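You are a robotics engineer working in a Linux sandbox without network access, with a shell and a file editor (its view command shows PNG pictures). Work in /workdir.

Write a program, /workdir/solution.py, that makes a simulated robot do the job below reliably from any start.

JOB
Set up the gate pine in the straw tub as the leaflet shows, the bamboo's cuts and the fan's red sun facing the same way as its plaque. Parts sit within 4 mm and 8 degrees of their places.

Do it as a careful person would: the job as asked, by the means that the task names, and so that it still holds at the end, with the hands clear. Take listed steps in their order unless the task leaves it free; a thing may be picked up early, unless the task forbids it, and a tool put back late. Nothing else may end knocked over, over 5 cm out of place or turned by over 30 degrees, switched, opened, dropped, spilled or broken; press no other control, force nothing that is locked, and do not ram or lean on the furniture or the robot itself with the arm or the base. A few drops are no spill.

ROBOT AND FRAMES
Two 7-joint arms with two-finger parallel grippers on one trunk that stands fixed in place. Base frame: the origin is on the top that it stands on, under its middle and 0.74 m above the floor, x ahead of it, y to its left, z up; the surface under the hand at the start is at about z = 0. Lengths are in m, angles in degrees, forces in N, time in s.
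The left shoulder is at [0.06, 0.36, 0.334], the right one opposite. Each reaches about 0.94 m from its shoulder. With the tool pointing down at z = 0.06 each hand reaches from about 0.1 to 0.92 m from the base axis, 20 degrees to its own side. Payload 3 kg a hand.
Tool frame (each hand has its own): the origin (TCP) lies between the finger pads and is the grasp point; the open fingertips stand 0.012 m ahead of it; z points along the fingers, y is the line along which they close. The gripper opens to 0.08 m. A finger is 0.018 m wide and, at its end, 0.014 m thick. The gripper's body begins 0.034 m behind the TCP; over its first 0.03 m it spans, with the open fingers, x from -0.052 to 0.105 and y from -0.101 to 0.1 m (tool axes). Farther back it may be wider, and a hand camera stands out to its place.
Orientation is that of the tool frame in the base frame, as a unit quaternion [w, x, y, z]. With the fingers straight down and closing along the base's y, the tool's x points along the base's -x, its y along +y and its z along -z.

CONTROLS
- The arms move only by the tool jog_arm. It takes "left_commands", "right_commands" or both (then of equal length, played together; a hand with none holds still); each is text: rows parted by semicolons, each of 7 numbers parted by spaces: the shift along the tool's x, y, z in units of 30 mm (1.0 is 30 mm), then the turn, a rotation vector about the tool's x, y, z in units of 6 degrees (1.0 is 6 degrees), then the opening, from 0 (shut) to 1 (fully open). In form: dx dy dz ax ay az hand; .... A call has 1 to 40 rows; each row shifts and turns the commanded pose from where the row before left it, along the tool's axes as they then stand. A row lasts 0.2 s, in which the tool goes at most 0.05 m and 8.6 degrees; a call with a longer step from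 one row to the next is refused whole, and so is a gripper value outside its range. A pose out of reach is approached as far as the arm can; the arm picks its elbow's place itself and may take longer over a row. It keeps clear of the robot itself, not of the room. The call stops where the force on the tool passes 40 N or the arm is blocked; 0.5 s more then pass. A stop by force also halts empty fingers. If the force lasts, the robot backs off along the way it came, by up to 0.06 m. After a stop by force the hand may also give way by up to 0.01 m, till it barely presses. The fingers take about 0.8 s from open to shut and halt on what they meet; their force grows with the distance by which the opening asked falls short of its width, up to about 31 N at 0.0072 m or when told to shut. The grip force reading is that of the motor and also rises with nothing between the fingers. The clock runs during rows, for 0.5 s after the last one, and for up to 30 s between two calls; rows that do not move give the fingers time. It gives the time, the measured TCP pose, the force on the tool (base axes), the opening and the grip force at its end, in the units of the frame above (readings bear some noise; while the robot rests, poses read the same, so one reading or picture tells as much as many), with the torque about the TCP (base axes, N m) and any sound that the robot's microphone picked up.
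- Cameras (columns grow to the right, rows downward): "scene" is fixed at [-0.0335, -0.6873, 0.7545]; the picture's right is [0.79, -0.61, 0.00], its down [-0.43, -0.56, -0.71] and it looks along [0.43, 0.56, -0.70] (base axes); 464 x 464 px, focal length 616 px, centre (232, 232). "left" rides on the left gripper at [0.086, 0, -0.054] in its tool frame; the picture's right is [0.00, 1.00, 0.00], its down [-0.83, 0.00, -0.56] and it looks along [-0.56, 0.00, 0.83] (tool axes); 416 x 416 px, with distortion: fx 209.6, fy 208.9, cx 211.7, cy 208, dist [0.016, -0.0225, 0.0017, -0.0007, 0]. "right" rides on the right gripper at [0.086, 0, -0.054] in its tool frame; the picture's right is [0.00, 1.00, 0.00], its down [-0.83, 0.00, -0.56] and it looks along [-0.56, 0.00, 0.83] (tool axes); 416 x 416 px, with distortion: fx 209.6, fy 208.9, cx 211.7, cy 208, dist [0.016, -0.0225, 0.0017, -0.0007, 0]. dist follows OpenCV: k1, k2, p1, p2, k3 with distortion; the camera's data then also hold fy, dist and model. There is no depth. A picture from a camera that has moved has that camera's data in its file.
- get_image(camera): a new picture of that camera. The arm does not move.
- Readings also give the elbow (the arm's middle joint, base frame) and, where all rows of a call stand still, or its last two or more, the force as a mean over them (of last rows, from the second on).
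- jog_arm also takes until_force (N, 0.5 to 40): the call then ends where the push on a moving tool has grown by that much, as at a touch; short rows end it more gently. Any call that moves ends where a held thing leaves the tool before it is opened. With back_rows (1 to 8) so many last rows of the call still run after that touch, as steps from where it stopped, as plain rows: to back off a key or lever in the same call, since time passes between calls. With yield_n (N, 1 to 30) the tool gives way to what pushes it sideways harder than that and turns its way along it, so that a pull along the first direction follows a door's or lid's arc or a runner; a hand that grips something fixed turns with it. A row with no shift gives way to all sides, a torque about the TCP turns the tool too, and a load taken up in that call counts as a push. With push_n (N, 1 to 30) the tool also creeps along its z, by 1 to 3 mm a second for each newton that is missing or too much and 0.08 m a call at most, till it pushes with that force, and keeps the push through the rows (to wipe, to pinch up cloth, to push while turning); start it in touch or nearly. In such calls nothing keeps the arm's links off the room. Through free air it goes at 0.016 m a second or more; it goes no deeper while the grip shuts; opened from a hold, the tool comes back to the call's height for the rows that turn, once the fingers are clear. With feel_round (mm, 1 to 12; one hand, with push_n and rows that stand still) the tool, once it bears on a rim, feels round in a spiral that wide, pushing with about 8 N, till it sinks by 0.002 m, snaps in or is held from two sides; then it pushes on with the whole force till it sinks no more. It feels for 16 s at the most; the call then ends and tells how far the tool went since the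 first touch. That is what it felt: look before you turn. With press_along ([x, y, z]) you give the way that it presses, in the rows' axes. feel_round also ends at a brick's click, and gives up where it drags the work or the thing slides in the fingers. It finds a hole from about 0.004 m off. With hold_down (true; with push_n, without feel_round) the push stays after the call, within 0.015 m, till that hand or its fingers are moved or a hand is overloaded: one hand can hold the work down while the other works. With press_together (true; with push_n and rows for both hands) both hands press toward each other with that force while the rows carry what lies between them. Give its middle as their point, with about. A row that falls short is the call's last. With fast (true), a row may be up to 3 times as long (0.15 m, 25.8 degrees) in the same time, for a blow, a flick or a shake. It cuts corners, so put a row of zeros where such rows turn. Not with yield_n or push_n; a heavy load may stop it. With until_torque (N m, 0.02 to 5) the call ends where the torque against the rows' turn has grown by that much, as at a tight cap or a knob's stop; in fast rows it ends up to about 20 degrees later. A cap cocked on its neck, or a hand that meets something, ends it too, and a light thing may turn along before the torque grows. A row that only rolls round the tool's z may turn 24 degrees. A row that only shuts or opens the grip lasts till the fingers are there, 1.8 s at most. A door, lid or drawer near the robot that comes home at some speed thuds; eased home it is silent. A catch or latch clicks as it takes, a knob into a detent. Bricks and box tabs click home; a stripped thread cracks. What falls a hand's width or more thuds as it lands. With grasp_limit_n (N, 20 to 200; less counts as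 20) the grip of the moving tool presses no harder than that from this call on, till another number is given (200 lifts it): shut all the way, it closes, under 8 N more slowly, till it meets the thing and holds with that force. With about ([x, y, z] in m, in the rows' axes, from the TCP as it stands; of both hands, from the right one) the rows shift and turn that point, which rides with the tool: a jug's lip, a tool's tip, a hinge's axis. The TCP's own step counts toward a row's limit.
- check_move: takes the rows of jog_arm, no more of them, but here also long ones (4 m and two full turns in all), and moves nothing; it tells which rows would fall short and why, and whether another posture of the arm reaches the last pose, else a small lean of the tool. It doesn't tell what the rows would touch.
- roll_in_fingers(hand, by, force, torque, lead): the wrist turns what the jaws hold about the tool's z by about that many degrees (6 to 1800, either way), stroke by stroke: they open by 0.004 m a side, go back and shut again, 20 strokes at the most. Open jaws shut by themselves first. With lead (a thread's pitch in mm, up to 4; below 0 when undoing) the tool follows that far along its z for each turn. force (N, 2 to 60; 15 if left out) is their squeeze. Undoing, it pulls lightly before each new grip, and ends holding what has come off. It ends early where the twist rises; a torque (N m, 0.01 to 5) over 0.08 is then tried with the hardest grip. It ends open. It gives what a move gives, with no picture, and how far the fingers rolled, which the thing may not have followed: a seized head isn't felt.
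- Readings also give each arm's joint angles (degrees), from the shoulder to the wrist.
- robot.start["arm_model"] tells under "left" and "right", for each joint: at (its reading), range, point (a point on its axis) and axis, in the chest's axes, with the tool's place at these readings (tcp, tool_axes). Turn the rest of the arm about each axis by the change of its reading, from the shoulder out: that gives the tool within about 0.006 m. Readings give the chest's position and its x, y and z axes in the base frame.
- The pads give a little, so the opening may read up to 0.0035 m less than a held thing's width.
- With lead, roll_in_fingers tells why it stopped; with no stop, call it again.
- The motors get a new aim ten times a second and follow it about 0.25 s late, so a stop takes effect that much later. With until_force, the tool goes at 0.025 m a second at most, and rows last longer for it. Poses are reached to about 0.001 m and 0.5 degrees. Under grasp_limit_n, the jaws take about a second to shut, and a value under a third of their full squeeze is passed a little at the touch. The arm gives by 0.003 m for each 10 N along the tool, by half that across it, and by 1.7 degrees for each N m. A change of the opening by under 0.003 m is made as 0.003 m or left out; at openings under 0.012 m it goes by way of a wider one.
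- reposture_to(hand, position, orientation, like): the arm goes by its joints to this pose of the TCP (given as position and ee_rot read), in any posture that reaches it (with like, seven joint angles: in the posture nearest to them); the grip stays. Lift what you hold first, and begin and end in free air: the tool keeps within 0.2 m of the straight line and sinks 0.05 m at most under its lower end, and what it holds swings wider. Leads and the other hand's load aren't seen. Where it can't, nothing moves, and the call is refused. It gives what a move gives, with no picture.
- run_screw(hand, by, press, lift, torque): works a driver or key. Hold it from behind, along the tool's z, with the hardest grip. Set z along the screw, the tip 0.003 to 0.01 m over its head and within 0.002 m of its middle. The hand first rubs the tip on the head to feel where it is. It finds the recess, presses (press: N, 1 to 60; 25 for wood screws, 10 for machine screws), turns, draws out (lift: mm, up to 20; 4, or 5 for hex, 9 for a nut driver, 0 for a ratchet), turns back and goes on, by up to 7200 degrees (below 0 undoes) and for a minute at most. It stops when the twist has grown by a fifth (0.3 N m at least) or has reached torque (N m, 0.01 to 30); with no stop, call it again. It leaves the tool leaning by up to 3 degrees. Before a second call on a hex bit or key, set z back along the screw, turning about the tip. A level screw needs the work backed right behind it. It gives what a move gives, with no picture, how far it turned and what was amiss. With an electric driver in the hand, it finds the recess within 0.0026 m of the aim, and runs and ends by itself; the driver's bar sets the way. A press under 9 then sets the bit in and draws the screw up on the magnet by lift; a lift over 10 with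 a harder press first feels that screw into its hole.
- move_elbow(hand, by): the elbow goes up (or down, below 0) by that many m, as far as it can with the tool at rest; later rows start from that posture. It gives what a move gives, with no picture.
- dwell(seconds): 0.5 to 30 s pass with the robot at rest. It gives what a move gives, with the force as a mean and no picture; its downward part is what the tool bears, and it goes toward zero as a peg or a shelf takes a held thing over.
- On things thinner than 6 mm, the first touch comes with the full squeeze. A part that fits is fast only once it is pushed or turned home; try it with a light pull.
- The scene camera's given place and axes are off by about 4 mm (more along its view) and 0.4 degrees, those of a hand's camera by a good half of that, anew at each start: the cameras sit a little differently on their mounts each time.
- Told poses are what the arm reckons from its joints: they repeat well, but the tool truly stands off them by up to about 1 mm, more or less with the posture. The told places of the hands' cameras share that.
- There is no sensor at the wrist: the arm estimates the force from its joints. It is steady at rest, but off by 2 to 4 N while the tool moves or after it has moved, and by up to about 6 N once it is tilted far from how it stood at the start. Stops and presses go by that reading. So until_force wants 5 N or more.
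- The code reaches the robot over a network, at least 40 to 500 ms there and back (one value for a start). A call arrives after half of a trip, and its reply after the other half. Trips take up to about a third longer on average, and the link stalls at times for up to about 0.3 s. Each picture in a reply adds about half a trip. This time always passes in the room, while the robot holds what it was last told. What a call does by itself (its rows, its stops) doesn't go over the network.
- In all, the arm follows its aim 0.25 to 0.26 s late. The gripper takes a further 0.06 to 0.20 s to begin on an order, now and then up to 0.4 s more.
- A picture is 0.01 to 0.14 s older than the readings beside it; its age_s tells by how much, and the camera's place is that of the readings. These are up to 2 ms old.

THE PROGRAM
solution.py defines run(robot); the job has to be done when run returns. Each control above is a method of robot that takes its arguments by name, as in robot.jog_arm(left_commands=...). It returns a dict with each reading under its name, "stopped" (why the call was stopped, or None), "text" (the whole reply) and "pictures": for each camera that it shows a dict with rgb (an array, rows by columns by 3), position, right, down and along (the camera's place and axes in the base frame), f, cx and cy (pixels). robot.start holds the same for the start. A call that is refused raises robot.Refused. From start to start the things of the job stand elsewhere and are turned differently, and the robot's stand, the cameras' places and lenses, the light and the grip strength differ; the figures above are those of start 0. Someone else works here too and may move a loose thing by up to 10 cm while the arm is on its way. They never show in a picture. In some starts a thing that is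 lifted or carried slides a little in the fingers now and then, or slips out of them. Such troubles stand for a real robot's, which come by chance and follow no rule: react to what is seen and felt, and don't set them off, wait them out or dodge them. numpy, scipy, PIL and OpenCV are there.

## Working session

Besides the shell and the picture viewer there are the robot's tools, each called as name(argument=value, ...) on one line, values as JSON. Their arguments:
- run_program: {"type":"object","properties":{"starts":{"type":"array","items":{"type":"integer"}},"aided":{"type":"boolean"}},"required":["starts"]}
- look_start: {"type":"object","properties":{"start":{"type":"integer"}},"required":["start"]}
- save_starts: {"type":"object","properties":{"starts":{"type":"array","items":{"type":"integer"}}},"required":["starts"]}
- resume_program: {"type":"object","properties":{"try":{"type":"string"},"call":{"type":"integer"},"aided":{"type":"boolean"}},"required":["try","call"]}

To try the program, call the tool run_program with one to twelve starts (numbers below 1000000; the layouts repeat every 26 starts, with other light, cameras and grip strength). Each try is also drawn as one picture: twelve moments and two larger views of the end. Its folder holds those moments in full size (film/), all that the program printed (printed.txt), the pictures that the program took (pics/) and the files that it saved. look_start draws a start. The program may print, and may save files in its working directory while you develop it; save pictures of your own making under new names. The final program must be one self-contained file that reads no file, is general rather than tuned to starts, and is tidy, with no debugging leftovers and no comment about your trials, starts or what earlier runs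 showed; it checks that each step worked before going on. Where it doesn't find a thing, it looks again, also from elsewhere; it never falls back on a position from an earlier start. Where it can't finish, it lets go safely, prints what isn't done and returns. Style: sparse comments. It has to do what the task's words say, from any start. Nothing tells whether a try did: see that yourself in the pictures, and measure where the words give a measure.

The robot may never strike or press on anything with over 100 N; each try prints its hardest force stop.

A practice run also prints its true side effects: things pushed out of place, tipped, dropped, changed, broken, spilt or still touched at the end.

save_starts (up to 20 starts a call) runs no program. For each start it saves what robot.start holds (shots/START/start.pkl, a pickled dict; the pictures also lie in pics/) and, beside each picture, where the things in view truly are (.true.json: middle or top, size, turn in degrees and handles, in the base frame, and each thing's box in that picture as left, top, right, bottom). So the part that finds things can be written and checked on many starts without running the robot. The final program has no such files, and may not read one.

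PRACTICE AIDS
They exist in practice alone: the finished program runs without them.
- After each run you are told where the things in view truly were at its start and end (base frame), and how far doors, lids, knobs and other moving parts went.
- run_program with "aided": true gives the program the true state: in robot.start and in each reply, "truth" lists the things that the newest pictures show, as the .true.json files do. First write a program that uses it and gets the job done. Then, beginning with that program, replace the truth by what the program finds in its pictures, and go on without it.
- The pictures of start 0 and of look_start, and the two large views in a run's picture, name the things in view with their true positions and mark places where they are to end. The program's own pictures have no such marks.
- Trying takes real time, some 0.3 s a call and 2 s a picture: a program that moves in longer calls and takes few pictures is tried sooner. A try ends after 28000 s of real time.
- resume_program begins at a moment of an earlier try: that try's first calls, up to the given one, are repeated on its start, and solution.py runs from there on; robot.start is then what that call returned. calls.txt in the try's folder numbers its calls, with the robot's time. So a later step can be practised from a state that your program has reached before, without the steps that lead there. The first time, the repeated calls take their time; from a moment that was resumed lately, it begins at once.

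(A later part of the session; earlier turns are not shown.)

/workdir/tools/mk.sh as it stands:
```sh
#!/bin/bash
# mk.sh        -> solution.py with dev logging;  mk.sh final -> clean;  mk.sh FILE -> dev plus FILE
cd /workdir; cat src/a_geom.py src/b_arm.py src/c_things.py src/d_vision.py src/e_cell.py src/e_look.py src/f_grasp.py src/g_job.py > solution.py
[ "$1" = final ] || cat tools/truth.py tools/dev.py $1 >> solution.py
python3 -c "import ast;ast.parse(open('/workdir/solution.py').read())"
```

```bash
cd /workdir; cp solution_038_final.py solution.py; cmp solution.py runs/038_start435/solution.py && echo "identical to the version tried on 424-435"; grep -n "^##" runs/040_start427/spy.txt | grep -v " fit \| find " | cut -c1-190 | head -70
```

```text
identical to the version tried on 424-435
3:## overview
76:## calibrated e[-1.6, 0.2, -0.5] t0.0 y-0.2 [[-0.6, -1.4, 0.1], [1.5, 2.0, -4.5]]
77:## ===== fan fan t=1273
91:## plan_pick fan fan None cpu 23
92:## plan_pick fan fan None cpu 24
93:## SHOVE () cpu 33 None
94:## SHOVE (15000,) cpu 37 None
95:## PRINT no grip for the fan
113:## plan_pick fan fan None cpu 23
114:## plan_pick fan fan None cpu 26
115:## SHOVE () cpu 31 None
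116:## SHOVE (15000,) cpu 39 None
117:## PRINT no grip for the fan
135:## plan_pick fan fan None cpu 26
136:## plan_pick fan fan None cpu 25
137:## SHOVE () cpu 34 None
138:## SHOVE (15000,) cpu 42 None
139:## PRINT no grip for the fan
140:## PRINT resurvey
141:## overview
187:## plan_pick fan fan None cpu 22
188:## plan_pick fan fan None cpu 25
189:## SHOVE () cpu 35 None
190:## SHOVE (15000,) cpu 45 None
191:## PRINT no grip for the fan
213:## plan_pick fan fan None cpu 21
214:## plan_pick fan fan None cpu 25
215:## SHOVE () cpu 40 None
216:## SHOVE (15000,) cpu 50 None
217:## PRINT no grip for the fan
237:## plan_pick fan fan None cpu 25
238:## plan_pick fan fan None cpu 22
239:## SHOVE () cpu 36 None
240:## SHOVE (15000,) cpu 46 None
241:## PRINT no grip for the fan
261:## plan_pick fan fan None cpu 25
262:## plan_pick fan fan None cpu 26
263:## SHOVE () cpu 40 None
264:## SHOVE (15000,) cpu 49 None
265:## PRINT no grip for the fan
272:## ===== cabbage cabbage t=1762
282:## plan_pick cabbage cabbage left price 3.1 at [-0.0, 1.0, 82.0] lean 42 w44 cpu 7
293:## plan_place left price 0.5 at [1.0, -1.0, 82.0] lean 42 w44 
294:## insert
308:## gauge 2.0
309:## plan_place left price 0.5 at [1.0, -2.0, 83.0] lean 44 w43 again
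315:## slippage 0.0 e[-0.6, 0.5, 0.6] t-0.9 y0.0
335:## misfit cabbage 0.13 [-0.2 -1.7  0.7] 0.1
336:## ===== berry berry t=1877
352:## plan_pick berry berry right price 7.1 at [-1.0, 2.0, 99.0] lean 78 w36 cpu 12
370:## plan_place right price 2.1 at [-0.0, -2.0, 98.0] lean 78 w36 
371:## insert
393:## gauge 1.3
394:## plan_place right price 2.0 at [-1.0, -1.0, 97.0] lean 78 w36 again
400:## slippage 0.0 e[-1.6, 0.2, 0.6] t0.2 y0.0
423:## misfit berry 0.09 [-1.2  0.1  0.7] -0.3
424:## ===== tall pole tall pole t=2029
436:## misfit tall pole 0.20 [-2.1 -1.2  1.6] 1.1
437:## ===== medium pole medium pole t=2049
460:## misfit medium pole 0.23 [2.6 0.7 0.2] -1.2
461:## ===== short pole short pole t=2092
476:## misfit short pole 0.36 [-0.4 -0.5  1.2] 2.9
477:## ===== ring ring t=2122
502:## misfit ring 0.46 [-1.8 -0.4  0.1] 0.3
503:## ===== pine left pine t=2168
516:## misfit pine 0.24 [-2.1  2.1  4.1] 0.1
517:## ===== pine right pine t=2190
531:## misfit pine 0.30 [0.6 0.  6.5] 0.3
532:## ===== berry berry t=2211
546:## misfit berry 0.05 [-0.3  0.2  0. ] -0.3
```

View /workdir/runs/040_start427/film.png

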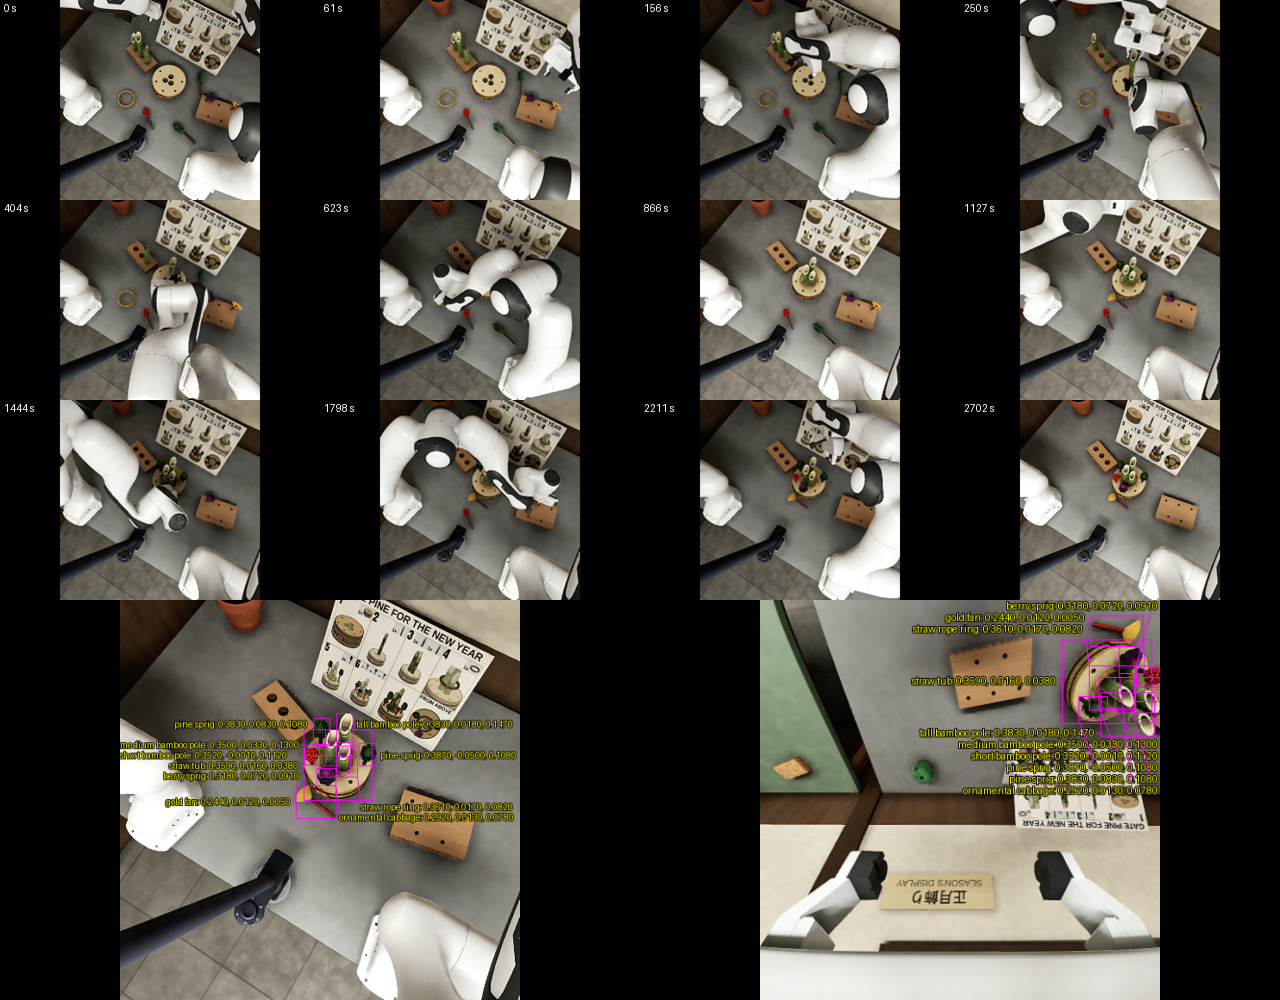

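```bash
cd /workdir; cp -r src src_040_unproven; cp src_038/*.py src/; tools/mk.sh final; for s in 424 430 435; do cmp solution.py runs/038_start$s/solution.py && echo "same as tried on $s"; done; grep -n -i "debug\|truth\|pickle\|open(\|shim\|427" solution.py; awk 'length>120' solution.py | wc -l; grep -n "^import\|^from\|^def run" solution.py
```

```text
same as tried on 424
same as tried on 430
same as tried on 435
0
2:import itertools
3:from collections import namedtuple
4:from contextlib import contextmanager, suppress
6:import cv2
7:import numpy as np
8:from scipy.spatial.transform import Rotation
2306:def run(robot):
```

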